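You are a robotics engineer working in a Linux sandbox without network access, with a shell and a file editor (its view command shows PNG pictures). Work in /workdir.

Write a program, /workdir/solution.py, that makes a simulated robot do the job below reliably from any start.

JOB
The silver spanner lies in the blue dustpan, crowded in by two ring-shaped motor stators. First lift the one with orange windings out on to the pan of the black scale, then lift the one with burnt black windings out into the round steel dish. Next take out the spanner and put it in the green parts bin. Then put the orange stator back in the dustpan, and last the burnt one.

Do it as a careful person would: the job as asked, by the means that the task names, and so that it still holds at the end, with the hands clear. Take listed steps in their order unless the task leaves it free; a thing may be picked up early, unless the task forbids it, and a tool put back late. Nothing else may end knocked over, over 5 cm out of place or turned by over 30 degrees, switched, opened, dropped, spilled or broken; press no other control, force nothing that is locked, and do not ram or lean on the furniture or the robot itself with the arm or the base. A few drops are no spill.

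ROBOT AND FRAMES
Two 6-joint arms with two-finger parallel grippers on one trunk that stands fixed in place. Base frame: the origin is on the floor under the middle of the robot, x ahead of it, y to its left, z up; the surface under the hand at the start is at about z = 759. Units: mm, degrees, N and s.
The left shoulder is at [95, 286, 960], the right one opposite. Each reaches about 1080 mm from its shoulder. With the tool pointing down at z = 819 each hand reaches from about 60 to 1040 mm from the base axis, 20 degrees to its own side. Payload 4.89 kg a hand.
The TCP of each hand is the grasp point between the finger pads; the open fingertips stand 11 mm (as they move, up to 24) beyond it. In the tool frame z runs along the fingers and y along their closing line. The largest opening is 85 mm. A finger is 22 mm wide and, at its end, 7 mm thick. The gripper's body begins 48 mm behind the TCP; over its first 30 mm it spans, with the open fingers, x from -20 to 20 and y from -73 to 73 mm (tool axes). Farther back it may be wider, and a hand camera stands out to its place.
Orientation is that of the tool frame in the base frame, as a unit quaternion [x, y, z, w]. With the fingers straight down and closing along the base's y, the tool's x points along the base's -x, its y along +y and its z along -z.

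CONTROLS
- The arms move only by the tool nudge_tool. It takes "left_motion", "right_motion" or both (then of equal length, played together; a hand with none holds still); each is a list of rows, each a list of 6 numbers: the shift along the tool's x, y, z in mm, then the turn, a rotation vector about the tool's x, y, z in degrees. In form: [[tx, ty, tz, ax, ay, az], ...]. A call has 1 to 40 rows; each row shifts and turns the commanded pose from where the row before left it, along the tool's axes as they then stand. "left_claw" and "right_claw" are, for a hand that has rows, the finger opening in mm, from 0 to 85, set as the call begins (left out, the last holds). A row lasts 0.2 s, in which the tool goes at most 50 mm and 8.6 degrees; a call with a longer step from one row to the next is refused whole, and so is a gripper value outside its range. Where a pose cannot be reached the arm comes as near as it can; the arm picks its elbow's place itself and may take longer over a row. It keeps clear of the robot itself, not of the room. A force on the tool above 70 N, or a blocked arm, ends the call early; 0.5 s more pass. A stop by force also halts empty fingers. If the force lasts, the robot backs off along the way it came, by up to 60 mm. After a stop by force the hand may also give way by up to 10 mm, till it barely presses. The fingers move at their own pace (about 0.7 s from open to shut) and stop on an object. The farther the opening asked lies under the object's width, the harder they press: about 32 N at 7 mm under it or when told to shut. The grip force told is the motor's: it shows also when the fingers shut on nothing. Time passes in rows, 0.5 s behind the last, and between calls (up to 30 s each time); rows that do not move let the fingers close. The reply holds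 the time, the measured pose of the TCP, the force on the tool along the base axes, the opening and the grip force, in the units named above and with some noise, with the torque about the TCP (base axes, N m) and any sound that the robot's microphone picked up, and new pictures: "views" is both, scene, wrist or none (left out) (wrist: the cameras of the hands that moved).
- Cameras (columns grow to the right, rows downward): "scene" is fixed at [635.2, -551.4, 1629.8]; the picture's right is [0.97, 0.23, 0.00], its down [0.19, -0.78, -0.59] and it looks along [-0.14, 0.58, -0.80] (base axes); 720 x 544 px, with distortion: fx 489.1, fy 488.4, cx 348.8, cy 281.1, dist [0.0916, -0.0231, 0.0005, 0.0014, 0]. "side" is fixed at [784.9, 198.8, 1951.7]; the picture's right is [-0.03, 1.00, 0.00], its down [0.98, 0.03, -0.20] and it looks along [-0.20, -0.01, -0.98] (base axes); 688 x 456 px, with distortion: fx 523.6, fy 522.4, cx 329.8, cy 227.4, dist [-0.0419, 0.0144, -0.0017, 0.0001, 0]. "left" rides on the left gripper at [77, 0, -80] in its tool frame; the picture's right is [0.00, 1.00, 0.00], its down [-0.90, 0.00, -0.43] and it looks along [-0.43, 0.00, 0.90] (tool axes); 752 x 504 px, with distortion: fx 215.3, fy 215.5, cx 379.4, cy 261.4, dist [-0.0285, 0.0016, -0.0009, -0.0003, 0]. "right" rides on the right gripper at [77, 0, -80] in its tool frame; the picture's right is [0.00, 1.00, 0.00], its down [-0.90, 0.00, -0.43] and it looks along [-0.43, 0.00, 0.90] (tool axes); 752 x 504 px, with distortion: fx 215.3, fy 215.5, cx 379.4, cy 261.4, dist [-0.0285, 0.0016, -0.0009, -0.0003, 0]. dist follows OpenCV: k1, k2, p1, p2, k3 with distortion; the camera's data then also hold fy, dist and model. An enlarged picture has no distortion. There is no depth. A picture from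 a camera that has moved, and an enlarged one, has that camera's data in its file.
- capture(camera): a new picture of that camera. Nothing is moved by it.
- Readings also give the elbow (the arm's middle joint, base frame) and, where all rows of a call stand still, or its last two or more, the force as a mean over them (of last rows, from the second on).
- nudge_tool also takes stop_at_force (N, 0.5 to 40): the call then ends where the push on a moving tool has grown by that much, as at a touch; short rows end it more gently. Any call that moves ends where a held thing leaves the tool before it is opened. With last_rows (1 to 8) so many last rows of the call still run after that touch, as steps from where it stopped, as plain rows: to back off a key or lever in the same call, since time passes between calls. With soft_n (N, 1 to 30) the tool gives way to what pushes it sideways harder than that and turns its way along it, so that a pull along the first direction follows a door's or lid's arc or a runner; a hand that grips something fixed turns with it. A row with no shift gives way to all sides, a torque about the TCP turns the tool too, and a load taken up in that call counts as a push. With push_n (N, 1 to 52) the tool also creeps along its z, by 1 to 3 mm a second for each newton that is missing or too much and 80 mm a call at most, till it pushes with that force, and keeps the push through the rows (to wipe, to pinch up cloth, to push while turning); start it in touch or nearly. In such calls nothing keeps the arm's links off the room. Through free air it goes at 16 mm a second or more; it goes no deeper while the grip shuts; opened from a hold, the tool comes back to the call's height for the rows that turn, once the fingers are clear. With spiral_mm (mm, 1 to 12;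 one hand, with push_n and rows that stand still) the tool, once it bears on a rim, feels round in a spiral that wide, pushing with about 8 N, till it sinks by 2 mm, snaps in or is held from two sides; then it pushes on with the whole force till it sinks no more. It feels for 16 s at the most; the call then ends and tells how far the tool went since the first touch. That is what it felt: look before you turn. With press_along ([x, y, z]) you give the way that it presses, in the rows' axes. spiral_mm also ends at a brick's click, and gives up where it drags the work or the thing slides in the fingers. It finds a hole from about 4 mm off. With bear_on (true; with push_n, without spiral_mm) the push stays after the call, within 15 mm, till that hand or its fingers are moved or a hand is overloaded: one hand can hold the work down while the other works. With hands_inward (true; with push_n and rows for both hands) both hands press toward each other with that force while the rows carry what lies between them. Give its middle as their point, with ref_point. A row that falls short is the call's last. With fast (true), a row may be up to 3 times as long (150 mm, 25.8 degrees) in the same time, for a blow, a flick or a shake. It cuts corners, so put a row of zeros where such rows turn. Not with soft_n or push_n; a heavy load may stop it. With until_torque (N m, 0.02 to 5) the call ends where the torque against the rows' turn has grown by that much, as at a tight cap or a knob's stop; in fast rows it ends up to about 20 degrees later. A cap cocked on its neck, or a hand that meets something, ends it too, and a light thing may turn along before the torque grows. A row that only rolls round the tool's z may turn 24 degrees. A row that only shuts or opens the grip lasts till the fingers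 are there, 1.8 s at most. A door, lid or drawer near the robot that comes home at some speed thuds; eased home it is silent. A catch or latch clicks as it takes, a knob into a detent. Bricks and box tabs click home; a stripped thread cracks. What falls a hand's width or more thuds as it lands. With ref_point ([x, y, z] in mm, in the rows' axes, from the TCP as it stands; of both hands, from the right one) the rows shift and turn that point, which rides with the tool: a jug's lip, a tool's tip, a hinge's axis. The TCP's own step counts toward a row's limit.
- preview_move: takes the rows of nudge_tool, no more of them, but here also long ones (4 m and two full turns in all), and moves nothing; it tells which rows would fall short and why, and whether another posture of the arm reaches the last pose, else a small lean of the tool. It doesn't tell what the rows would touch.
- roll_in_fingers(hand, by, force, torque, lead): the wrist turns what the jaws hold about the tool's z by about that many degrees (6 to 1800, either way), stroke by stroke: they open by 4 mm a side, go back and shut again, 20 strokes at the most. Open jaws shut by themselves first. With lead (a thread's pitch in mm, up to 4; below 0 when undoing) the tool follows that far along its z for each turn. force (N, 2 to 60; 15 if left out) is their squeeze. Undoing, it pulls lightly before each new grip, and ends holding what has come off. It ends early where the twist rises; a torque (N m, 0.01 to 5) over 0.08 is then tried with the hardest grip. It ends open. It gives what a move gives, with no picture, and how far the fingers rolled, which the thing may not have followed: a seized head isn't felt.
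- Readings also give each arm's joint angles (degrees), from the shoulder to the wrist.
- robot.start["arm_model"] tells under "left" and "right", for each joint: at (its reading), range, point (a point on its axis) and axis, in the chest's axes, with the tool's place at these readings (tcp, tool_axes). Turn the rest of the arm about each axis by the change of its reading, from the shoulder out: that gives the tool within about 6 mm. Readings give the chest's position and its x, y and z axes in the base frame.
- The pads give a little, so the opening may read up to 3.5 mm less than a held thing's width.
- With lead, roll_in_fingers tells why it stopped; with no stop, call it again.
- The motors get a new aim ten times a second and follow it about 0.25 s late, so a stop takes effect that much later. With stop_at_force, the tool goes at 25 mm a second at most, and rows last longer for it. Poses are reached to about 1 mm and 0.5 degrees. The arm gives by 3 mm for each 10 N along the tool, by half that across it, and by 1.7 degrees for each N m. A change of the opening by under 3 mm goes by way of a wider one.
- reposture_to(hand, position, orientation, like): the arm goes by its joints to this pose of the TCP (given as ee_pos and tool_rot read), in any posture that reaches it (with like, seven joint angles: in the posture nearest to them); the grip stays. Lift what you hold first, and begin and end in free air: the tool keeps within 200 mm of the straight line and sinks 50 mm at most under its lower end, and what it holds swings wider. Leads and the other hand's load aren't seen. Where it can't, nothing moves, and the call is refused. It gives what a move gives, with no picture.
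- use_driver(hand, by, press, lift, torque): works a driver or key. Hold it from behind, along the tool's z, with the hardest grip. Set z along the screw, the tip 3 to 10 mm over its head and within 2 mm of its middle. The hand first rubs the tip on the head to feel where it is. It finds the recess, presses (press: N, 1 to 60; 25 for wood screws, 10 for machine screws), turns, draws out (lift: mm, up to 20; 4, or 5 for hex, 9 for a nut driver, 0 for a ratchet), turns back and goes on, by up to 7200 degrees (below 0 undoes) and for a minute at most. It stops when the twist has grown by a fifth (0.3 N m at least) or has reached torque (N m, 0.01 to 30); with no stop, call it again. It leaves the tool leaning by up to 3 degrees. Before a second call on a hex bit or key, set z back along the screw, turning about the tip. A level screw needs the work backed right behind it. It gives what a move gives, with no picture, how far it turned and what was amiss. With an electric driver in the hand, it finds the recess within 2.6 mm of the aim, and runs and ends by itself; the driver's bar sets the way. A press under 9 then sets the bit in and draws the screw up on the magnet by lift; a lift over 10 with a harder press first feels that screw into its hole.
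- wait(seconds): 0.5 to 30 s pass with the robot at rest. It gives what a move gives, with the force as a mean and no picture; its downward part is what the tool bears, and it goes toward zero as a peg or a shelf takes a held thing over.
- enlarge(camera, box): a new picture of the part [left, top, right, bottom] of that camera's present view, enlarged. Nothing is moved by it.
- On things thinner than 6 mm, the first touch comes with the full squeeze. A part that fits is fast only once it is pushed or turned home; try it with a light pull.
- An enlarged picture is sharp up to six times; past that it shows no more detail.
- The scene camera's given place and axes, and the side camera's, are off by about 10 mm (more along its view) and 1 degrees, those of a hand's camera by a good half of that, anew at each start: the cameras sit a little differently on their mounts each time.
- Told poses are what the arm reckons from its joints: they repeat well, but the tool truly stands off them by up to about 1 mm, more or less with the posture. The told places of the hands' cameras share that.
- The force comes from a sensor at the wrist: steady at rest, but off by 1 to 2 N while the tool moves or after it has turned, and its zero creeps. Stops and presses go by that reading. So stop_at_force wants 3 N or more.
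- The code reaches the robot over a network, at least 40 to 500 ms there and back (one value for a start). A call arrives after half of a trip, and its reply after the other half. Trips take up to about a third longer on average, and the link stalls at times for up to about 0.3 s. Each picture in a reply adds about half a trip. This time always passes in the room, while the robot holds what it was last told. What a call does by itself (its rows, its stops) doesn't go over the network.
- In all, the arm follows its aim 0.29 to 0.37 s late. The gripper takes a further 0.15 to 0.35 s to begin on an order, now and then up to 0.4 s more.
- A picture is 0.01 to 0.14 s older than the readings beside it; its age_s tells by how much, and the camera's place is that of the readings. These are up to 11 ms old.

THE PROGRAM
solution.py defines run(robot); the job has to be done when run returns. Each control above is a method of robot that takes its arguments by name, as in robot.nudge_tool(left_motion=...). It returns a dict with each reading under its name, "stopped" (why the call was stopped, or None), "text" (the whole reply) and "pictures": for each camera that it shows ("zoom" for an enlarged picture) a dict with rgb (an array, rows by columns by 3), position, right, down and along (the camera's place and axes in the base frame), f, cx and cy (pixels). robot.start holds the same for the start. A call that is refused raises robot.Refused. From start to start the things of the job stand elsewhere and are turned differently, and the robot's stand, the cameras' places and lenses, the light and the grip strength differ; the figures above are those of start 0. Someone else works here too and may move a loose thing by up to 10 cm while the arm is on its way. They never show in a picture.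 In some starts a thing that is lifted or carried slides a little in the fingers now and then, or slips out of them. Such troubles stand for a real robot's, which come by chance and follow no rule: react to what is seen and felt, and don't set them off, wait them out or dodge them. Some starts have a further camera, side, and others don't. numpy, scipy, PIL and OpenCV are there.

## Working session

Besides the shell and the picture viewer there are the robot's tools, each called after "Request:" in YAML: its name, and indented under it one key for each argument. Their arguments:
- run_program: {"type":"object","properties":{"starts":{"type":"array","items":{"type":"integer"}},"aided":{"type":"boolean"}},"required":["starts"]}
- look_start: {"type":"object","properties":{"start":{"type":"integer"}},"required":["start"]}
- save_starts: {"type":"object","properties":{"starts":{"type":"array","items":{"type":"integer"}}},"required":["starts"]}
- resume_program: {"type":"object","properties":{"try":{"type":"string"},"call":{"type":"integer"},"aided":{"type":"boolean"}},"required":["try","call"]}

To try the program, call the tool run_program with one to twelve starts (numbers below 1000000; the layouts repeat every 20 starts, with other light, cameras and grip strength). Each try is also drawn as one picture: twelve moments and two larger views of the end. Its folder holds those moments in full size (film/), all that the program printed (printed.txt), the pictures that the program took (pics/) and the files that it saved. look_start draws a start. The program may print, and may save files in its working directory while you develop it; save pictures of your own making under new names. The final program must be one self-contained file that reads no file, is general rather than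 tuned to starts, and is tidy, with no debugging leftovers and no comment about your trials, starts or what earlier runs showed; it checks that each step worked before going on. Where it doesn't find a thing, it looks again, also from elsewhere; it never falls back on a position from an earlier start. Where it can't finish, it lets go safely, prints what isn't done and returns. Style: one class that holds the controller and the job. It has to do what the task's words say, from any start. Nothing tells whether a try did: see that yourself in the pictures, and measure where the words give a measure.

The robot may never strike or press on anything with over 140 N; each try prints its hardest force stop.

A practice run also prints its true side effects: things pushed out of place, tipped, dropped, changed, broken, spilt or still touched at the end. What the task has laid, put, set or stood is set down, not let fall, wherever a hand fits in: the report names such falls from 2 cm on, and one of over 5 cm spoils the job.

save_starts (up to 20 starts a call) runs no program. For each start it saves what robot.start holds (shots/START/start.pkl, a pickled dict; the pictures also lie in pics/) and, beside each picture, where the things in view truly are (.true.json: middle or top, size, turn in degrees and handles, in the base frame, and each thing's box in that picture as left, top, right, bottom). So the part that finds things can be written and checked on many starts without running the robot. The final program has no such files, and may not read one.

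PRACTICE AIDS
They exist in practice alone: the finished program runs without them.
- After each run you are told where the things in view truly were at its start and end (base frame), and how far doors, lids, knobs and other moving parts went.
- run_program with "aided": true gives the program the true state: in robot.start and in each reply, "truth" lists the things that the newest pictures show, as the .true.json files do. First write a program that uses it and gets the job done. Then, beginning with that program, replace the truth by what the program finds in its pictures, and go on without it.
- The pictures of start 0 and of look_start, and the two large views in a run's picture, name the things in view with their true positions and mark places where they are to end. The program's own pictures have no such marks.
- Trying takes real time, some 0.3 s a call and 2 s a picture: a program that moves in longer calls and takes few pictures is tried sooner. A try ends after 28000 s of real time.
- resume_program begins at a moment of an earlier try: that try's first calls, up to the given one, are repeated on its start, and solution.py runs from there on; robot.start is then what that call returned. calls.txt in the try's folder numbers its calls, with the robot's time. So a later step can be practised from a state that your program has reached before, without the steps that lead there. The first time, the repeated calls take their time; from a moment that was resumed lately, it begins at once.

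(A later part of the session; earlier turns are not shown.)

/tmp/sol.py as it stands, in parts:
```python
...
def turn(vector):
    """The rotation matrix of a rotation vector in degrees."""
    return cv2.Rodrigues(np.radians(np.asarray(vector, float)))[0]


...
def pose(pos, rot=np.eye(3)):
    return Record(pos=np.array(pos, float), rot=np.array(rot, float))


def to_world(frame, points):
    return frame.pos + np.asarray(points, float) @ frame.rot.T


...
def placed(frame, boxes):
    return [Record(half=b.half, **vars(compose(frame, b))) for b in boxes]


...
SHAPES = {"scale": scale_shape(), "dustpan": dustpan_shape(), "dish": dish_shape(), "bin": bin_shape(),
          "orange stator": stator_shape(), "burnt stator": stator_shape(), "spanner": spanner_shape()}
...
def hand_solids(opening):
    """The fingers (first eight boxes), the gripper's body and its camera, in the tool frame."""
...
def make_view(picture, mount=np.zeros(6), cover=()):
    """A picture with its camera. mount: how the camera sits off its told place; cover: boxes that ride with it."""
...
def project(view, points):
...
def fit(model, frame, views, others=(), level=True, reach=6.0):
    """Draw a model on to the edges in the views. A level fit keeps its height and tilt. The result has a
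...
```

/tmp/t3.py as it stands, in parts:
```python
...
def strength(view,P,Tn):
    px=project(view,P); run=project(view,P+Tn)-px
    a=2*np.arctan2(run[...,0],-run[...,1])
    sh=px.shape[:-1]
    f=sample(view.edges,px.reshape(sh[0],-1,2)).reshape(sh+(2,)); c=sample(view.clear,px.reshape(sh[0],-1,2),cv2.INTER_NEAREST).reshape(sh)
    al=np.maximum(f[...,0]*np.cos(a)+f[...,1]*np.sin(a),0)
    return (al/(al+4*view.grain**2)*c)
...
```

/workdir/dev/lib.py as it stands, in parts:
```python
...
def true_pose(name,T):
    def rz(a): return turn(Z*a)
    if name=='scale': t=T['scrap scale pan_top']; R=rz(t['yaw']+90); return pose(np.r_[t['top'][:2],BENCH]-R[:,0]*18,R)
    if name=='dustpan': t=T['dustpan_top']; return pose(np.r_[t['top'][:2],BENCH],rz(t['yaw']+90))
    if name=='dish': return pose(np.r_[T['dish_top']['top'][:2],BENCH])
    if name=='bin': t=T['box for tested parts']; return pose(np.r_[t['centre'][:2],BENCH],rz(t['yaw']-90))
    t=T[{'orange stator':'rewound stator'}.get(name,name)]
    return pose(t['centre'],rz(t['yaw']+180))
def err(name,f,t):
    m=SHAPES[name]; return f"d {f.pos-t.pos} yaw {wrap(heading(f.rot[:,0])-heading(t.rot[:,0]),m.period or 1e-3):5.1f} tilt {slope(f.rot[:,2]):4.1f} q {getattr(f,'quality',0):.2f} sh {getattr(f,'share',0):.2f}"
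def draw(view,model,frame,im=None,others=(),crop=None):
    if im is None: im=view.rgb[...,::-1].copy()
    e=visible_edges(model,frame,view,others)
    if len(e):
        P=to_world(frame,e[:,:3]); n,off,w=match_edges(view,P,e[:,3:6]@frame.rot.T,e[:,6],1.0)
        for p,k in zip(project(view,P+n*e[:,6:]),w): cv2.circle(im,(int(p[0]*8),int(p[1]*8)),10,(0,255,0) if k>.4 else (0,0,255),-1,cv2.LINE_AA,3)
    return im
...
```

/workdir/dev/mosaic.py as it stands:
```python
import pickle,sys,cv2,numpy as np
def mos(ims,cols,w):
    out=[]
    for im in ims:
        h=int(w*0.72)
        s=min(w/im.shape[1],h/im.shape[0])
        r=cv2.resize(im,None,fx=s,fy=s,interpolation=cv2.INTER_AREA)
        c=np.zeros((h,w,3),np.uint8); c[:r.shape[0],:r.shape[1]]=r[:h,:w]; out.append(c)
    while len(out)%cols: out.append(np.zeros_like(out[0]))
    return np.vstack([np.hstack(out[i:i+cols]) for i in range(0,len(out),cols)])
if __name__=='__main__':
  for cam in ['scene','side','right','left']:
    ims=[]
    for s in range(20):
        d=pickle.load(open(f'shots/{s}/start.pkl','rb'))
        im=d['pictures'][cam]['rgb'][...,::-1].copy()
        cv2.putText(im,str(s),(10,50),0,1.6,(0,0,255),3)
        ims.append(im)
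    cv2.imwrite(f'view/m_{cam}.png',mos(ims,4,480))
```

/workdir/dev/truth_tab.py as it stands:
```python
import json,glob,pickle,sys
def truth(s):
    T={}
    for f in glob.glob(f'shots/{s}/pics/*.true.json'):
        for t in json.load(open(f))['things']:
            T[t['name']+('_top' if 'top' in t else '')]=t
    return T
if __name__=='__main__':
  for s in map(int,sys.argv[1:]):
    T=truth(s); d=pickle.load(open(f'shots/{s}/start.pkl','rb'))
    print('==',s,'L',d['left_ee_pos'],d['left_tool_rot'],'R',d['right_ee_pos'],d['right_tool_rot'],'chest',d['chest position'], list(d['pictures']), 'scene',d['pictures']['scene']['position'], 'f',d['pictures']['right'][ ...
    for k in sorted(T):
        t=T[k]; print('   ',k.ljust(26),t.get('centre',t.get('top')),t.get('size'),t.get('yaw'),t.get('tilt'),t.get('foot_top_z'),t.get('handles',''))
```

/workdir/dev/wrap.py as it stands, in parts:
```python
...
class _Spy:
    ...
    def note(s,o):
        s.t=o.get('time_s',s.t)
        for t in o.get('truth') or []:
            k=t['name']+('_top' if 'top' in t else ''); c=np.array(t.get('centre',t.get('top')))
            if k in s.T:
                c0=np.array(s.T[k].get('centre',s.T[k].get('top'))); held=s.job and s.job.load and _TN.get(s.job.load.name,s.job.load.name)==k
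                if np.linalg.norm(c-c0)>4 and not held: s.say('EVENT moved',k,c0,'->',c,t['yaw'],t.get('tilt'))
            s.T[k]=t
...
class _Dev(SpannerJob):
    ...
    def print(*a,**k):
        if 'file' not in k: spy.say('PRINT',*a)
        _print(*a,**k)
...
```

```bash
cd /workdir && grep -v " move " runs/007_start100/dev.txt | cut -c1-190 | head -150
```

```text
[  1    0.0] find dustpan n1  OK q 0.61 sh 0.91 rival 0.41 tried 4 err [ 6.  -2.7  0. ] yaw -0.9 tilt 0 BAD 0.7s
[ 12   18.7] mount left [ 5.46  1.68  4.24 -0.32  0.05  0.16] 5
[ 23   39.5] mount right [-1.7  -7.4  -3.83  0.02  0.45  0.03] 5
[ 23   39.5] find scale n4  OK q 0.78 sh 1.00 rival 0.49 tried 16 err [-0.7  1.3  0. ] yaw 0.3 tilt 0 2.3s
[ 23   39.5] find dustpan n4  OK q 0.72 sh 0.79 rival 0.00 tried 1 err [-1.  -0.6  0. ] yaw -0.5 tilt 0 0.1s
[ 23   39.5] find dish n4  OK q 0.82 sh 0.79 rival 0.21 tried 16 err [-0.   0.4  0. ] yaw 0.0 tilt 0 1.4s
[ 23   39.5] find bin n4  OK q 0.83 sh 0.33 rival 0.34 tried 16 err [1.1 0.9 0. ] yaw -0.5 tilt 0 2.2s
[ 23   39.5] find orange stator n4  OK q 0.52 sh 0.60 rival 0.00 tried 16 err [-0.1 -0.3 -0.6] yaw -1.2 tilt 0 1.7s
[ 23   39.5] find burnt stator n4  OK q 0.55 sh 0.67 rival 0.29 tried 16 err [-0.3 -0.4 -0.6] yaw -0.0 tilt 0 2.0s
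[ 23   39.5] find spanner n4  OK q 0.52 sh 0.88 rival 0.47 tried 16 err [-1.4 -1.1 -1. ] yaw 1.0 tilt 0 1.6s
[ 27   56.3] find dustpan n2  OK q 0.74 sh 0.75 rival 0.00 tried 1 err [-1.8 -1.8  0. ] yaw -0.2 tilt 0 0.1s
[ 27   56.3] find scale n2  OK q 0.65 sh 0.99 rival 0.00 tried 1 err [-0.9  0.5  0. ] yaw 0.3 tilt 0 0.1s
[ 33   61.8] find dustpan n2  OK q 0.73 sh 0.94 rival 0.00 tried 1 err [-0.6  0.1  0. ] yaw -0.2 tilt 0 0.1s
[ 33   61.8] find scale n2  OK q 0.79 sh 1.00 rival 0.00 tried 1 err [-1.1  2.1  0. ] yaw 0.7 tilt 0 0.1s
[ 33   61.8] find dish n2  OK q 0.80 sh 0.81 rival 0.00 tried 1 err [-0.7  0.8  0. ] yaw 0.0 tilt 0 0.1s
[ 33   61.8] find burnt stator n2  OK q 0.71 sh 0.65 rival 0.00 tried 1 err [-0.3  0.2 -0.6] yaw -0.2 tilt 0 0.1s
[ 33   61.8] find spanner n2  OK q 0.53 sh 1.00 rival 0.45 tried 9 err [-1.   0.5 -1. ] yaw -0.7 tilt 0 0.7s
[ 33   61.8] find orange stator n2 deep OK q 0.71 sh 0.65 rival 0.00 tried 1 err [-1.   0.6 -0.6] yaw 0.2 tilt 0 0.2s
[ 34   61.8]  preview every row is in reach
[ 34   61.8] plan orange stator scale right grasp [0. 0. 7.] facing 0 slope 0 -> seat [ 639. -264.  807.] facing 1 cost 0.0 0.2s
[ 37   66.0] find orange stator n1  OK q 0.69 sh 0.58 rival 0.00 tried 1 err [-1.3  0.3 -0.6] yaw -0.1 tilt 0 0.0s
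[ 41   77.5]    inhand [-1. -0. -1.] tilt 1
[ 42   77.5] find scale n1  OK q 0.69 sh 0.75 rival 0.00 tried 1 err [-0.1 -1.1  0. ] yaw -0.7 tilt 0 0.0s
[ 43   78.6]    inhand [-1. -1. -0.] tilt 0
[ 44   82.2]    inhand [-1.  0. -0.] tilt 0
[ 52   89.8] find dustpan n2  OK q 0.71 sh 0.80 rival 0.00 tried 1 err [-1.3 -2.   0. ] yaw -0.2 tilt 0 0.1s
[ 52   89.8] find scale n2  OK q 0.61 sh 1.00 rival 0.00 tried 1 err [-0.7  0.1  0. ] yaw 0.1 tilt 0 0.1s
[ 52   89.8] find orange stator n2 deep OK q 0.65 sh 0.65 rival 0.00 tried 1 err [-1.3  0.4  0.4] yaw 0.3 tilt 0 0.2s
[ 52   89.8] PRINT The orange stator lies on the scale.
[ 57   98.3] find dustpan n2  OK q 0.82 sh 0.74 rival 0.00 tried 1 err [0.4 0.7 0. ] yaw -0.1 tilt 0 0.1s
[ 57   98.3] find dish n2  OK q 0.79 sh 0.89 rival 0.00 tried 1 err [ 0.6 -0.   0. ] yaw 0.0 tilt 0 0.1s
[ 63  102.8] find dustpan n2  OK q 0.69 sh 0.78 rival 0.00 tried 1 err [-0.7 -0.6  0. ] yaw -0.5 tilt 0 0.1s
[ 63  102.8] find scale n2  OK q 0.79 sh 0.92 rival 0.00 tried 1 err [-0.   2.2  0. ] yaw 0.8 tilt 0 0.1s
[ 63  102.8] find dish n2  OK q 0.84 sh 0.77 rival 0.00 tried 1 err [0.2 0.8 0. ] yaw 0.0 tilt 0 0.1s
[ 63  102.8] find spanner n2  OK q 0.52 sh 0.84 rival 0.40 tried 9 err [-1.1  2.5 -1. ] yaw -0.3 tilt 0 0.8s
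[ 63  102.8] find burnt stator n2 deep OK q 0.60 sh 0.67 rival 0.00 tried 1 err [  4.6  -0.4 -10.5] yaw 0.2 tilt 11 BAD 0.1s
[ 64  102.8]  preview every row is in reach
[ 64  102.8] plan burnt stator dish left grasp [0. 0. 0.] facing 0 slope 1 -> seat [652. 295. 796.] facing 90 cost 4.6 2.6s
[ 67  109.2] find burnt stator n1  OK q 0.54 sh 0.60 rival 0.00 tried 1 err [  5.7   1.6 -10.5] yaw -0.9 tilt 11 BAD 0.1s
[ 71  123.4]    inhand [  6.  -0. -10.] tilt 10
[ 72  123.4] find dish n1  OK q 0.85 sh 0.45 rival 0.00 tried 1 err [-0.2 -1.2  0. ] yaw 0.0 tilt 0 0.0s
[ 73  131.3]    inhand [ 6.  0. -4.] tilt 7
[ 74  131.3] find dish n1  OK q 0.90 sh 0.48 rival 0.00 tried 1 err [ 0.3 -0.8  0. ] yaw 0.0 tilt 0 0.0s
[ 75  132.9]    inhand [ 5.  0. -5.] tilt 7
[ 76  138.9]    inhand [ 6.  0. -4.] tilt 7
[ 84  149.1] find dustpan n2  OK q 0.85 sh 0.77 rival 0.00 tried 1 err [0.3 0.2 0. ] yaw -0.1 tilt 0 0.1s
[ 84  149.1] find dish n2  OK q 0.77 sh 0.89 rival 0.00 tried 1 err [0.5 0.  0. ] yaw 0.0 tilt 0 0.0s
[ 84  149.1] find burnt stator n2 deep OK q 0.63 sh 0.68 rival 0.00 tried 1 err [ 0.7  0.2 -4.5] yaw 0.0 tilt 10 0.1s
[ 85  149.1]  preview every row is in reach
[ 85  149.1] plan burnt stator dish left grasp [0. 0. 7.] facing -90 slope 10 -> seat [653. 294. 803.] facing -90 cost 1.8 1.1s
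[ 88  155.3] find burnt stator n1  OK q 0.57 sh 0.58 rival 0.00 tried 1 err [ 1.2 -2.4 -4.5] yaw 1.1 tilt 10 0.1s
[ 92  165.3]    inhand [ 3.  1. -5.] tilt 10
[ 93  165.3] find dish n1  OK q 0.81 sh 0.53 rival 0.00 tried 1 err [ 0.5 -1.   0. ] yaw 0.0 tilt 0 0.0s
[ 94  166.6]    inhand [ 3.  0. -5.] tilt 10
[ 95  171.4]    inhand [ 3.  1. -4.] tilt 10
[ 96  173.3] EVENT moved burnt stator [654. 296. 801.] -> [655. 296. 796.] 180.0 0
[103  181.2] find dustpan n2  OK q 0.84 sh 0.79 rival 0.00 tried 1 err [0.4 0.3 0. ] yaw -0.1 tilt 0 0.0s
[103  181.2] find dish n2  OK q 0.75 sh 0.89 rival 0.00 tried 1 err [0.8 0.  0. ] yaw 0.0 tilt 0 0.0s
[103  181.2] find burnt stator n2 deep OK q 0.65 sh 0.67 rival 0.00 tried 1 err [ 0.9  0.2 -4.4] yaw -0.2 tilt 10 0.1s
[104  181.2]  preview every row is in reach
[104  181.2] plan burnt stator dish left grasp [0. 0. 7.] facing 90 slope 10 -> seat [653. 294. 803.] facing 90 cost 1.8 0.6s
[107  187.0] find burnt stator n1  OK q 0.52 sh 0.58 rival 0.00 tried 1 err [ 0.1  1.3 -4.4] yaw -1.0 tilt 10 0.0s
[111  196.7]    inhand [ 2. -1. -5.] tilt 10
[112  196.7] find dish n1  OK q 0.80 sh 0.46 rival 0.00 tried 1 err [ 0.  -0.9  0. ] yaw 0.0 tilt 0 0.0s
[113  197.9]    inhand [ 1. -0. -4.] tilt 10
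[114  202.8]    inhand [ 1. -1. -5.] tilt 9
[115  204.6] EVENT moved burnt stator [653. 292. 801.] -> [654. 292. 796.] -179.0 0
[122  212.2] find dustpan n2  OK q 0.84 sh 0.78 rival 0.00 tried 1 err [0.3 0.3 0. ] yaw -0.1 tilt 0 0.1s
[122  212.2] find dish n2  OK q 0.78 sh 0.89 rival 0.00 tried 1 err [ 0.6 -0.1  0. ] yaw 0.0 tilt 0 0.0s
[122  212.2] find burnt stator n2 deep OK q 0.65 sh 0.67 rival 0.00 tried 1 err [ 0.8 -0.4 -4.1] yaw -0.7 tilt 9 0.1s
[123  212.2]  preview every row is in reach
[123  212.2] plan burnt stator dish left grasp [0. 0. 7.] facing -90 slope 9 -> seat [653. 294. 803.] facing -90 cost 1.8 0.6s
[126  218.1] find burnt stator n1  OK q 0.55 sh 0.58 rival 0.00 tried 1 err [ 1.2 -2.6 -4.1] yaw 0.6 tilt 9 0.0s
[130  228.4]    inhand [ 3.  1. -4.] tilt 9
[131  228.4] find dish n1  OK q 0.88 sh 0.53 rival 0.00 tried 1 err [ 0.6 -1.   0. ] yaw 0.0 tilt 0 0.0s
[132  229.7]    inhand [ 3.  1. -4.] tilt 9
[133  235.2]    inhand [ 3.  1. -5.] tilt 9
[134  237.2] EVENT moved burnt stator [654. 296. 801.] -> [653. 297. 796.] 179.0 0
[141  245.2] find dustpan n2  OK q 0.83 sh 0.78 rival 0.00 tried 1 err [0.5 0.5 0. ] yaw -0.1 tilt 0 0.1s
[141  245.2] find dish n2  OK q 0.78 sh 0.89 rival 0.00 tried 1 err [0.7 0.2 0. ] yaw 0.0 tilt 0 0.1s
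[141  245.2] find burnt stator n2 deep OK q 0.64 sh 0.68 rival 0.00 tried 1 err [ 1.1 -0.5 -4.1] yaw 0.2 tilt 9 0.1s
[142  245.2]  preview every row is in reach
[142  245.2] plan burnt stator dish left grasp [0. 0. 7.] facing 89 slope 9 -> seat [653. 294. 803.] facing 90 cost 1.8 0.9s
[145  251.5] find burnt stator n1  OK q 0.51 sh 0.58 rival 0.00 tried 1 err [ 0.5  0.4 -4.1] yaw 0.1 tilt 9 0.1s
[149  262.1]    inhand [ 0. -0. -5.] tilt 10
[150  262.1] find dish n1  OK q 0.85 sh 0.46 rival 0.00 tried 1 err [-0.2 -1.   0. ] yaw 0.0 tilt 0 0.0s
[151  263.4]    inhand [ 0. -1. -4.] tilt 9
[152  268.8]    inhand [-0.  0. -4.] tilt 9
[153  270.5] EVENT moved burnt stator [653. 293. 801.] -> [653. 293. 796.] 179.0 0
[160  278.4] find dustpan n2  OK q 0.84 sh 0.78 rival 0.00 tried 1 err [0.4 0.4 0. ] yaw -0.1 tilt 0 0.1s
[160  278.4] find dish n2  OK q 0.76 sh 0.89 rival 0.00 tried 1 err [0.7 0.2 0. ] yaw 0.0 tilt 0 0.1s
[160  278.4] find burnt stator n2 deep OK q 0.71 sh 0.65 rival 0.00 tried 1 err [ 0.1 -0.  -0.1] yaw -0.2 tilt 0 0.2s
[160  278.4] PRINT The burnt stator lies in the dish.
[161  282.0] EVENT moved bare end shield [1030.  600.  771.] -> [1030.  710.  771.] -70.0 0
[162  282.0] EVENT moved bare end shield [1030.  710.  771.] -> [1030.  600.  771.] -90.0 0
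[162  282.0] EVENT moved bare end shield [1030.  600.  771.] -> [1030.  710.  771.] -70.0 0
[163  284.2] EVENT moved bare end shield [1030.  710.  771.] -> [1030.  600.  771.] -90.0 0
[164  284.2] EVENT moved bare end shield [1030.  600.  771.] -> [1030.  710.  771.] -70.0 0
[164  284.2] EVENT moved bare end shield [1030.  710.  771.] -> [1030.  600.  771.] -90.0 0
[164  284.2] find dish n2  OK q 0.86 sh 0.70 rival 0.00 tried 1 err [ 1.1 -0.4  0. ] yaw 0.0 tilt 0 0.0s
[164  284.2] find bin n2  OK q 0.74 sh 0.72 rival 0.00 tried 1 err [ 0.3 -0.8  0. ] yaw -0.1 tilt 0 0.0s
[170  290.7] find dustpan n2  OK q 0.68 sh 0.83 rival 0.00 tried 1 err [ 0.1 -0.4  0. ] yaw -0.3 tilt 0 0.1s
[170  290.7] find scale n2  OK q 0.75 sh 0.95 rival 0.00 tried 1 err [0.1 1.9 0. ] yaw 1.0 tilt 0 0.1s
[170  290.7] find dish n2  OK q 0.80 sh 0.72 rival 0.00 tried 1 err [0.3 1.  0. ] yaw 0.0 tilt 0 0.1s
[170  290.7] find spanner n2 deep OK q 0.72 sh 0.98 rival 0.00 tried 1 err [-0.1  0.2 -1. ] yaw -1.0 tilt 0 0.1s
[171  290.7]  preview every row is in reach
[171  290.7] plan spanner bin left grasp [-3. -0. 19.] facing -91 slope 0 -> seat [660. 617. 786.] facing -45 cost 14.5 3.2s
[174  299.9] find spanner n1  OK q 0.79 sh 1.00 rival 0.00 tried 1 err [ 0.2 -1.8 -1. ] yaw -0.4 tilt 0 0.0s
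[179  316.2] EVENT moved bare end shield [1030.  600.  771.] -> [1030.  710.  771.] -70.0 0
[179  316.2]    inhand [ 1.  1. -1.] tilt 1
[180  316.2] EVENT moved bare end shield [1030.  710.  771.] -> [1030.  600.  771.] -90.0 0
[180  316.2] EVENT moved bare end shield [1030.  600.  771.] -> [1030.  710.  771.] -70.0 0
[180  316.2] find bin n1  OK q 0.62 sh 0.53 rival 0.00 tried 1 err [ 1.4 -1.5  0. ] yaw -0.5 tilt 0 0.0s
[181  317.5] EVENT moved bare end shield [1030.  710.  771.] -> [1030.  600.  771.] -90.0 0
[181  317.5] EVENT moved bare end shield [1030.  600.  771.] -> [1030.  710.  771.] -70.0 0
[181  317.5]    inhand [ 1.  1. -1.] tilt 1
[182  326.5] EVENT moved bare end shield [1030.  710.  771.] -> [1030.  600.  771.] -90.0 0
[182  326.5] EVENT moved bare end shield [1030.  600.  771.] -> [1030.  710.  771.] -70.0 0
[182  326.5] EVENT moved new ball bearing [1020.  800.  762.] -> [1040.  835.  762.] -90.0 0
[182  326.5]    inhand [0. 1. 5.] tilt 1
[182  326.5] PRINT The spanner is not in the fingers.
[183  328.5] EVENT moved bare end shield [1030.  710.  771.] -> [1030.  600.  771.] -90.0 0
[183  328.5] EVENT moved bare end shield [1030.  600.  771.] -> [1030.  710.  771.] -70.0 0
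[183  328.5] EVENT moved new ball bearing [1040.  835.  762.] -> [1020.  800.  762.] -90.0 0
[183  328.5] EVENT moved new ball bearing [1020.  800.  762.] -> [1040.  835.  762.] -90.0 0
[184  330.6] EVENT moved bare end shield [1030.  710.  771.] -> [1030.  600.  771.] -90.0 0
[184  330.6] EVENT moved bare end shield [1030.  600.  771.] -> [1030.  710.  771.] -70.0 0
[184  330.6] EVENT moved new ball bearing [1040.  835.  762.] -> [1020.  800.  762.] -90.0 0
[185  332.2] EVENT moved bare end shield [1030.  710.  771.] -> [1030.  600.  771.] -90.0 0
[185  332.2] EVENT moved bare end shield [1030.  600.  771.] -> [1030.  710.  771.] -70.0 0
[186  335.7] EVENT moved bare end shield [1030.  710.  771.] -> [1030.  600.  771.] -90.0 0
[186  335.7] EVENT moved bare end shield [1030.  600.  771.] -> [1030.  710.  771.] -70.0 0
[187  335.7] EVENT moved bare end shield [1030.  710.  771.] -> [1030.  600.  771.] -90.0 0
[187  335.7] EVENT moved bare end shield [1030.  600.  771.] -> [1030.  710.  771.] -70.0 0
[188  335.7] EVENT moved bare end shield [1030.  710.  771.] -> [1030.  600.  771.] -90.0 0
[188  335.7] EVENT moved bare end shield [1030.  600.  771.] -> [1030.  710.  771.] -70.0 0
[189  337.8] EVENT moved bare end shield [1030.  710.  771.] -> [1030.  600.  771.] -90.0 0
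[190  337.8] EVENT moved bare end shield [1030.  600.  771.] -> [1030.  710.  771.] -70.0 0
[190  337.8] EVENT moved bare end shield [1030.  710.  771.] -> [1030.  600.  771.] -90.0 0
[191  337.8] EVENT moved bare end shield [1030.  600.  771.] -> [1030.  710.  771.] -70.0 0
[191  337.8] EVENT moved bare end shield [1030.  710.  771.] -> [1030.  600.  771.] -90.0 0
[191  337.8] find dish n2  OK q 0.85 sh 0.70 rival 0.00 tried 1 err [ 1.3 -0.3  0. ] yaw 0.0 tilt 0 0.1s
[191  337.8] find bin n2  OK q 0.73 sh 0.73 rival 0.00 tried 1 err [ 0.8 -1.   0. ] yaw -0.1 tilt 0 0.1s
[191  337.8] find spanner n2 deep OK q 0.78 sh 1.00 rival 0.00 tried 1 err [ 1.3 -0.6  0. ] yaw -0.1 tilt 0 0.1s
[191  337.8] PRINT The spanner lies in the bin.
[195  344.4] find scale n2  OK q 0.78 sh 0.95 rival 0.00 tried 1 err [-0.1  2.1  0. ] yaw 1.3 tilt 0 0.1s
[195  344.4] find dish n2  OK q 0.78 sh 0.72 rival 0.00 tried 1 err [0.3 1.1 0. ] yaw 0.0 tilt 0 0.1s
[195  344.4] find dustpan n2  OK q 0.70 sh 0.83 rival 0.00 tried 1 err [ 0.2 -0.3  0. ] yaw -0.3 tilt 0 0.1s
[202  354.5] find dustpan n2  OK q 0.71 sh 0.81 rival 0.00 tried 1 err [-1.2 -1.8  0. ] yaw -0.2 tilt 0 0.1s
[202  354.5] find scale n2  OK q 0.63 sh 1.00 rival 0.00 tried 1 err [-0.7  0.   0. ] yaw 0.1 tilt 0 0.1s
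```

```bash
cd /workdir && grep -E "BAD|MISS|PRINT|EVENT|plan|mount|SOUND" runs/007_start107/dev.txt | cut -c1-190 | head -90
```

```text
[  1    0.0] find dustpan n1  OK q 0.63 sh 0.92 rival 0.41 tried 4 err [-8.7  0.5  0. ] yaw -0.1 tilt 0 BAD 0.8s
[ 12   21.1] mount left [ 2.35  3.44 -8.04 -0.35 -0.16  0.24] 5
[ 23   43.1] mount right [ 2.    3.92  3.44 -0.08 -0.12  0.57] 5
[ 35   72.3] plan orange stator scale left grasp [0. 0. 7.] facing -0 slope 10 -> seat [ 738. -193.  807.] facing -0 cost 10.4 0.4s
[ 54  109.6] PRINT The orange stator lies on the scale.
[ 65  126.1] find burnt stator n2 deep OK q 0.61 sh 0.66 rival 0.00 tried 1 err [  4.2   2.1 -10.2] yaw -0.1 tilt 11 BAD 0.1s
[ 66  126.1] plan burnt stator dish left grasp [0. 0. 7.] facing -0 slope 2 -> seat [774. 424. 803.] facing 0 cost 1.0 0.2s
[ 69  130.3] find burnt stator n1  OK q 0.50 sh 0.60 rival 0.00 tried 1 err [  4.6   3.4 -10.2] yaw -0.3 tilt 11 BAD 0.1s
[ 77  152.6] EVENT moved burnt stator [772. 421. 802.] -> [771. 423. 796.] -91.0 0
[ 84  159.0] PRINT The burnt stator lies in the dish.
[ 95  172.2] plan spanner bin left grasp [-3. -0. 19.] facing 89 slope 0 -> seat [718. 667. 786.] facing 23 cost 14.5 3.2s
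[106  209.9] EVENT moved bare end shield [1130.  650.  771.] -> [1130.  760.  771.] -70.0 0
[107  211.3] EVENT moved bare end shield [1130.  760.  771.] -> [1130.  650.  771.] -90.0 0
[107  211.3] EVENT moved bare end shield [1130.  650.  771.] -> [1130.  760.  771.] -70.0 0
[108  213.4] EVENT moved bare end shield [1130.  760.  771.] -> [1130.  650.  771.] -90.0 0
[108  213.4] EVENT moved bare end shield [1130.  650.  771.] -> [1130.  760.  771.] -70.0 0
[115  220.2] PRINT The spanner lies in the bin.
[127  238.7] plan orange stator dustpan right grasp [0. 0. 0.] facing 0 slope 20 -> seat [802. 101. 785.] facing -0 cost 3.6 0.4s
[146  276.4] PRINT The orange stator lies in the dustpan.
[153  283.4] plan burnt stator dustpan left grasp [0. 0. 7.] facing -1 slope 11 -> seat [706. 107. 792.] facing -0 cost 0.0 0.4s
[154  287.2] EVENT moved bare end shield [1130.  760.  771.] -> [1130.  650.  771.] -90.0 0
[171  314.6] find burnt stator n2 deep OK q 0.65 sh 0.66 rival 0.00 tried 1 err [  3.5   2.6 -10.9] yaw -0.3 tilt 10 BAD 0.1s
[172  314.6] plan burnt stator dustpan left grasp [0. 0. 7.] facing -1 slope 1 -> seat [706. 107. 792.] facing -1 cost 1.0 0.2s
[175  318.4] find burnt stator n1  OK q 0.54 sh 0.59 rival 0.00 tried 1 err [  4.    3.9 -10.9] yaw -1.5 tilt 10 BAD 0.0s
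[183  335.4] EVENT moved burnt stator [704. 106. 791.] -> [703. 107. 786.] -90.0 0
[190  342.0] find burnt stator n2 deep OK q 0.65 sh 0.66 rival 0.00 tried 1 err [  3.8   2.3 -10.9] yaw -0.3 tilt 10 BAD 0.1s
[191  342.0] plan burnt stator dustpan left grasp [0. 0. 7.] facing -0 slope 1 -> seat [706. 107. 792.] facing -1 cost 1.0 0.2s
[194  345.9] find burnt stator n1  OK q 0.49 sh 0.60 rival 0.00 tried 1 err [  4.3   3.5 -10.9] yaw -1.1 tilt 10 BAD 0.1s
[202  362.6] EVENT moved burnt stator [704. 106. 791.] -> [703. 107. 786.] -90.0 0
[209  369.3] find burnt stator n2 deep OK q 0.65 sh 0.66 rival 0.00 tried 1 err [  3.9   2.1 -11. ] yaw -0.4 tilt 10 BAD 0.1s
[210  369.3] plan burnt stator dustpan left grasp [0. 0. 7.] facing -0 slope 0 -> seat [706. 107. 792.] facing -1 cost 1.0 0.2s
[213  373.2] find burnt stator n1  OK q 0.56 sh 0.59 rival 0.00 tried 1 err [  4.4   3.7 -11. ] yaw -1.5 tilt 10 BAD 0.1s
[221  390.8] EVENT moved burnt stator [704. 107. 791.] -> [703. 107. 786.] -91.0 0
[228  397.2] find burnt stator n2 deep OK q 0.64 sh 0.66 rival 0.00 tried 1 err [  4.2   2.5 -11. ] yaw -0.1 tilt 10 BAD 0.1s
[229  397.2] plan burnt stator dustpan left grasp [0. 0. 7.] facing -1 slope 1 -> seat [706. 107. 792.] facing -1 cost 1.0 0.2s
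[232  401.1] find burnt stator n1  OK q 0.50 sh 0.59 rival 0.00 tried 1 err [  4.8   3.9 -11. ] yaw -0.8 tilt 10 BAD 0.0s
[240  418.2] EVENT moved burnt stator [704. 107. 791.] -> [702. 107. 786.] -91.0 0
[247  424.6] find burnt stator n2 deep OK q 0.64 sh 0.67 rival 0.00 tried 1 err [  3.5   2.6 -10.8] yaw 0.4 tilt 10 BAD 0.1s
[248  424.6] plan burnt stator dustpan left grasp [0. 0. 7.] facing -0 slope 1 -> seat [706. 107. 792.] facing -1 cost 1.0 0.2s
[251  428.4] find burnt stator n1  OK q 0.45 sh 0.60 rival 0.00 tried 1 err [  4.2   4.2 -10.8] yaw 1.2 tilt 10 BAD 0.1s
[259  445.8] EVENT moved burnt stator [703. 107. 791.] -> [702. 107. 786.] -91.0 0
[266  452.5] find burnt stator n2 deep OK q 0.65 sh 0.66 rival 0.00 tried 1 err [  3.8   2.8 -10.3] yaw -0.2 tilt 10 BAD 0.1s
[267  452.5] plan burnt stator dustpan left grasp [0. 0. 7.] facing -1 slope 0 -> seat [706. 107. 792.] facing -1 cost 1.0 0.2s
[270  456.1] find burnt stator n1  OK q 0.51 sh 0.60 rival 0.00 tried 1 err [  4.3   4.2 -10.3] yaw -0.8 tilt 10 BAD 0.0s
[273  463.8] EVENT moved burnt stator [702. 107. 786.] -> [703. 111. 786.] -92.0 0
[278  473.0] EVENT moved burnt stator [704. 107. 791.] -> [703. 107. 786.] -91.0 0
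[285  479.5] find burnt stator n2 deep OK q 0.61 sh 0.67 rival 0.00 tried 1 err [  4.3   2.7 -11.1] yaw 0.3 tilt 10 BAD 0.1s
[286  479.5] plan burnt stator dustpan left grasp [0. 0. 7.] facing -0 slope 1 -> seat [707. 108. 792.] facing -1 cost 1.0 0.2s
[289  483.4] find burnt stator n1  OK q 0.46 sh 0.59 rival 0.00 tried 1 err [  4.7   3.6 -11.1] yaw 0.8 tilt 10 BAD 0.0s
[297  500.2] EVENT moved burnt stator [703. 107. 791.] -> [701. 108. 786.] -95.0 0
[304  506.7] find burnt stator n2 deep OK q 0.66 sh 0.67 rival 0.40 tried 9 err [ 2.7  2.7 -9.9] yaw 0.1 tilt 10 BAD 0.8s
[305  506.7] plan burnt stator dustpan left grasp [0. 0. 7.] facing -5 slope 1 -> seat [706. 108. 792.] facing -1 cost 1.1 0.2s
[308  510.9] find burnt stator n1  OK q 0.51 sh 0.60 rival 0.00 tried 1 err [ 3.8  3.9 -9.9] yaw 0.2 tilt 10 BAD 0.0s
[316  527.8] EVENT moved burnt stator [703. 108. 790.] -> [702. 109. 786.] -91.0 0
[323  534.2] find burnt stator n2 deep OK q 0.64 sh 0.67 rival 0.00 tried 1 err [  3.    2.  -10.7] yaw 0.0 tilt 10 BAD 0.1s
[324  534.2] plan burnt stator dustpan left grasp [0. 0. 7.] facing -1 slope 1 -> seat [706. 108. 792.] facing -1 cost 1.0 0.2s
[327  538.2] find burnt stator n1  OK q 0.50 sh 0.60 rival 0.00 tried 1 err [  4.    3.7 -10.7] yaw -1.2 tilt 10 BAD 0.0s
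[335  555.7] EVENT moved burnt stator [704. 108. 791.] -> [703. 108. 786.] -92.0 0
[342  562.3] find burnt stator n2 deep OK q 0.63 sh 0.67 rival 0.00 tried 1 err [  3.9   2.4 -10.8] yaw 0.1 tilt 11 BAD 0.1s
[343  567.8] PRINT Not done: the burnt stator to the dustpan.
```

```bash
cd /workdir && sed -i "s/if np.linalg.norm(c-c0)>4 and not held:/if np.linalg.norm(c-c0)>4 and not held and c0[0]<960 and 'shield' not in k and 'bearing' not in k:/" dev/wrap.py && grep -E "^\[(17[4-9]|18[0-5]) " runs/007_start100/dev.txt | grep -v -E "shield|bearing" | cut -c1-220
cat > dev/logs.py <<'E'
"""Load the views of a dev run: list of Record(i,hand,kind,view,T,width,tool)"""
from lib import *
import re
def load_run(run):
    L=pickle.load(open(f'/workdir/runs/{run}/log.pkl','rb')); txt=open(f'/workdir/runs/{run}/dev.txt').read()
    M={h:np.array(m.split(),float) for h,m in re.findall(r'mount (\w+) \[(.*?)\]',txt)}
    st={};T={};out=[]
    for i,(n,k,o) in enumerate(L):
        if 'right_ee_pos' in o: st=o
        for x in o.get('truth') or []: T=dict(T); T[x['name']+('_top' if 'top' in x else '')]=x
        if n in('capture','enlarge') and k['camera'] in M:
            h=k['camera']; tool=pose(st[h+'_ee_pos'],Rotation.from_quat(st[h+'_tool_rot']).as_matrix()); w=float(np.clip(st[h+'_width'],0,85))
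            out.append(Record(i=i+1,hand=h,kind=n,args=(list(o['pictures'].values())[0],M[h],placed(tool,hand_solids(w)[:8])),T=T,width=w,tool=tool))
    return out
def others_of(T,n): return [b for k in SHAPES if k!=n for b in placed(true_pose(k,T),SHAPES[k].solids)]
E
cat > /tmp/t7.py <<'E'
import sys; sys.path.insert(0,'dev')
from logs import *
D=load_run('007_start100'); Z_=[d for d in D if d.kind=='enlarge' and 58<=d.i<=63]; V=[make_view(*d.args) for d in Z_]; T=Z_[0].T
n='burnt stator'; m=SHAPES[n]; t=true_pose(n,T); o=others_of(T,n)
a=fit(m,t,V,o,True,6); b=fit(m,t,V,o,False,6); c=fit(m,a,V,o,False,2.5)
for f in(a,b,c): print(err(n,f,t))
ims=[]
for f in (a,b):
  for v in V:
    p=project(v,t.pos).astype(int); im=draw(v,m,f,None,o); ims.append(cv2.resize(im[p[1]-130:p[1]+130,p[0]-130:p[0]+130],None,fx=1.9,fy=1.9))
cv2.imwrite('view/a.png',np.hstack(ims))
E
python /tmp/t7.py
```

```text
[174  299.9] find spanner n1  OK q 0.79 sh 1.00 rival 0.00 tried 1 err [ 0.2 -1.8 -1. ] yaw -0.4 tilt 0 0.0s
[175  301.4]  move l 2 {'left_claw': 27.0} [652.1, 19.4, 840.2] w 27.2 F [-8.5, -0.5, -1.8] 
[176  306.1]  move l 22 {'stop_at_force': 4} [652.0, 19.3, 786.2] w 27.2 F [0.4, -1.0, 0.2] stopped in row 21 (left hand): the force on the tool changed by as much as 
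[177  307.1]  move l 1 {} [652.0, 19.3, 787.1] w 27.2 F [0.7, 0.1, -1.0] 
[178  309.0]  move l 3 {'left_claw': 0.0} [652.0, 19.3, 787.2] w 13.6 F [0.6, -0.6, -1.1] 
[179  316.2]  move l 32 {} [658.2, 617.4, 936.1] w 13.6 F [2.3, 0.1, -1.1] 
[179  316.2]    inhand [ 1.  1. -1.] tilt 1
[180  316.2] find bin n1  OK q 0.62 sh 0.53 rival 0.00 tried 1 err [ 1.4 -1.5  0. ] yaw -0.5 tilt 0 0.0s
[181  317.5]  move l 1 {} [662.1, 616.2, 935.8] w 13.6 F [1.5, -0.3, -1.0] 
[181  317.5]    inhand [ 1.  1. -1.] tilt 1
[182  326.5]  move l 40 {'stop_at_force': 4} [661.4, 615.8, 792.3] w 0.0 F [0.6, 0.3, 0.5] stopped in row 40 (left hand): the force on the tool changed by as much as 
[182  326.5]    inhand [0. 1. 5.] tilt 1
[182  326.5] PRINT The spanner is not in the fingers.
[183  328.5]  move l 3 {'left_claw': 27.0} [661.4, 615.8, 792.3] w 26.9 F [0.0, 0.4, 0.2] 
[184  330.6]  move l 7 {} [662.1, 616.1, 948.8] w 26.9 F [0.4, 1.3, -0.4] 
d [-0.03 -0.39  0.  ] yaw  -0.5 tilt  0.0 q 0.63 sh 0.65
d [ 3.4  -0.67 -4.34] yaw  -0.2 tilt 11.2 q 0.60 sh 0.68
d [ 0.82 -0.23 -3.05] yaw  -0.0 tilt  0.9 q 0.71 sh 0.65
```

View /workdir/view/a.png

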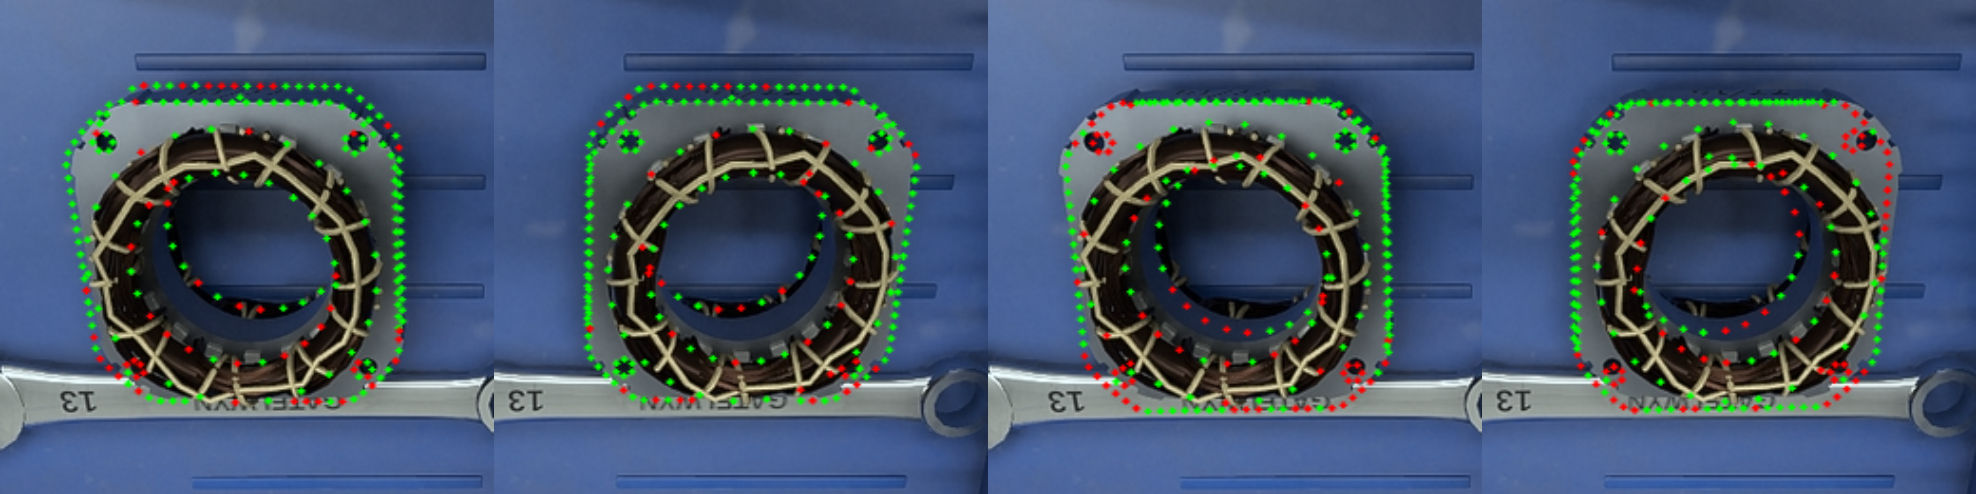

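```bash
cd /workdir && cat > /tmp/t8.py <<'E'
import sys; sys.path.insert(0,'dev')
from logs import *
exec(open('/tmp/t3.py').read().split('acc={}')[0].split('import pickle')[1])
acc={}
R=np.arange(15,50,.25); Zs=np.arange(-25,30,.25)
cnt=0
for run in('007_start100','007_start107'):
    D=[d for d in load_run(run) if d.kind=='enlarge' and d.width>80]
    for d in D[:44]:
        v=make_view(*d.args)
        for n in('orange stator','burnt stator'):
            t=true_pose(n,d.T); p=project(v,t.pos)
            if not(150<p[0]<600 and 120<p[1]<380): continue
            cnt+=1
            for q in range(4):
                f=pose(t.pos,t.rot@turn(Z*90*q))
                r,z,w=np.meshgrid(R,Zs,np.linspace(-22,22,6),indexing='ij')
                acc['flat']=acc.get('flat',0)+strength(v,to_world(f,np.stack([r,w,z],-1)),f.rot[:,1]).mean(2)
                for key,A in(('corner',np.radians(np.linspace(37,53,4))),('ring',np.radians(np.linspace(0,90,6,endpoint=False)))):
                    r,z,a=np.meshgrid(R,Zs,A,indexing='ij')
                    acc[key]=acc.get(key,0)+strength(v,to_world(f,np.stack([r*np.cos(a),r*np.sin(a),z],-1)),np.stack([-np.sin(a),np.cos(a),0*a],-1)@f.rot.T).mean(2)
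ims=[]
for k,a in acc.items():
    a=a/cnt/4
    pk=np.argwhere((a==ndimage.maximum_filter(a,9)));pk=pk[np.argsort(-a[tuple(pk.T)])[:7]]
    print(k,[((float(R[i]),float(Zs[j])),round(float(a[i,j]),2)) for i,j in pk])
    im=cv2.applyColorMap((255*a/a.max()).astype(np.uint8).T[::-1].copy(),cv2.COLORMAP_JET); ims.append(cv2.resize(im,None,fx=2.5,fy=2.5))
cv2.imwrite('view/a.png',np.hstack(ims)); print(cnt)
E
python /tmp/t8.py
```

```text
flat [((36.5, 6.75), 0.66), ((31.0, 17.25), 0.57), ((29.0, 21.0), 0.57), ((28.5, 22.25), 0.57), ((26.75, 24.0), 0.56), ((38.75, 1.0), 0.51), ((33.25, 12.25), 0.5)]
corner [((27.0, 24.75), 0.73), ((31.25, 18.25), 0.72), ((31.0, 21.0), 0.72), ((30.25, 11.75), 0.67), ((31.75, 8.5), 0.66), ((44.0, 6.25), 0.61), ((43.5, 2.5), 0.6)]
ring [((30.5, 20.5), 0.71), ((27.0, 25.25), 0.7), ((32.0, 15.25), 0.68), ((32.0, 8.5), 0.61), ((19.5, -4.0), 0.59), ((21.75, -8.25), 0.59), ((23.75, -13.0), 0.59)]
72
```

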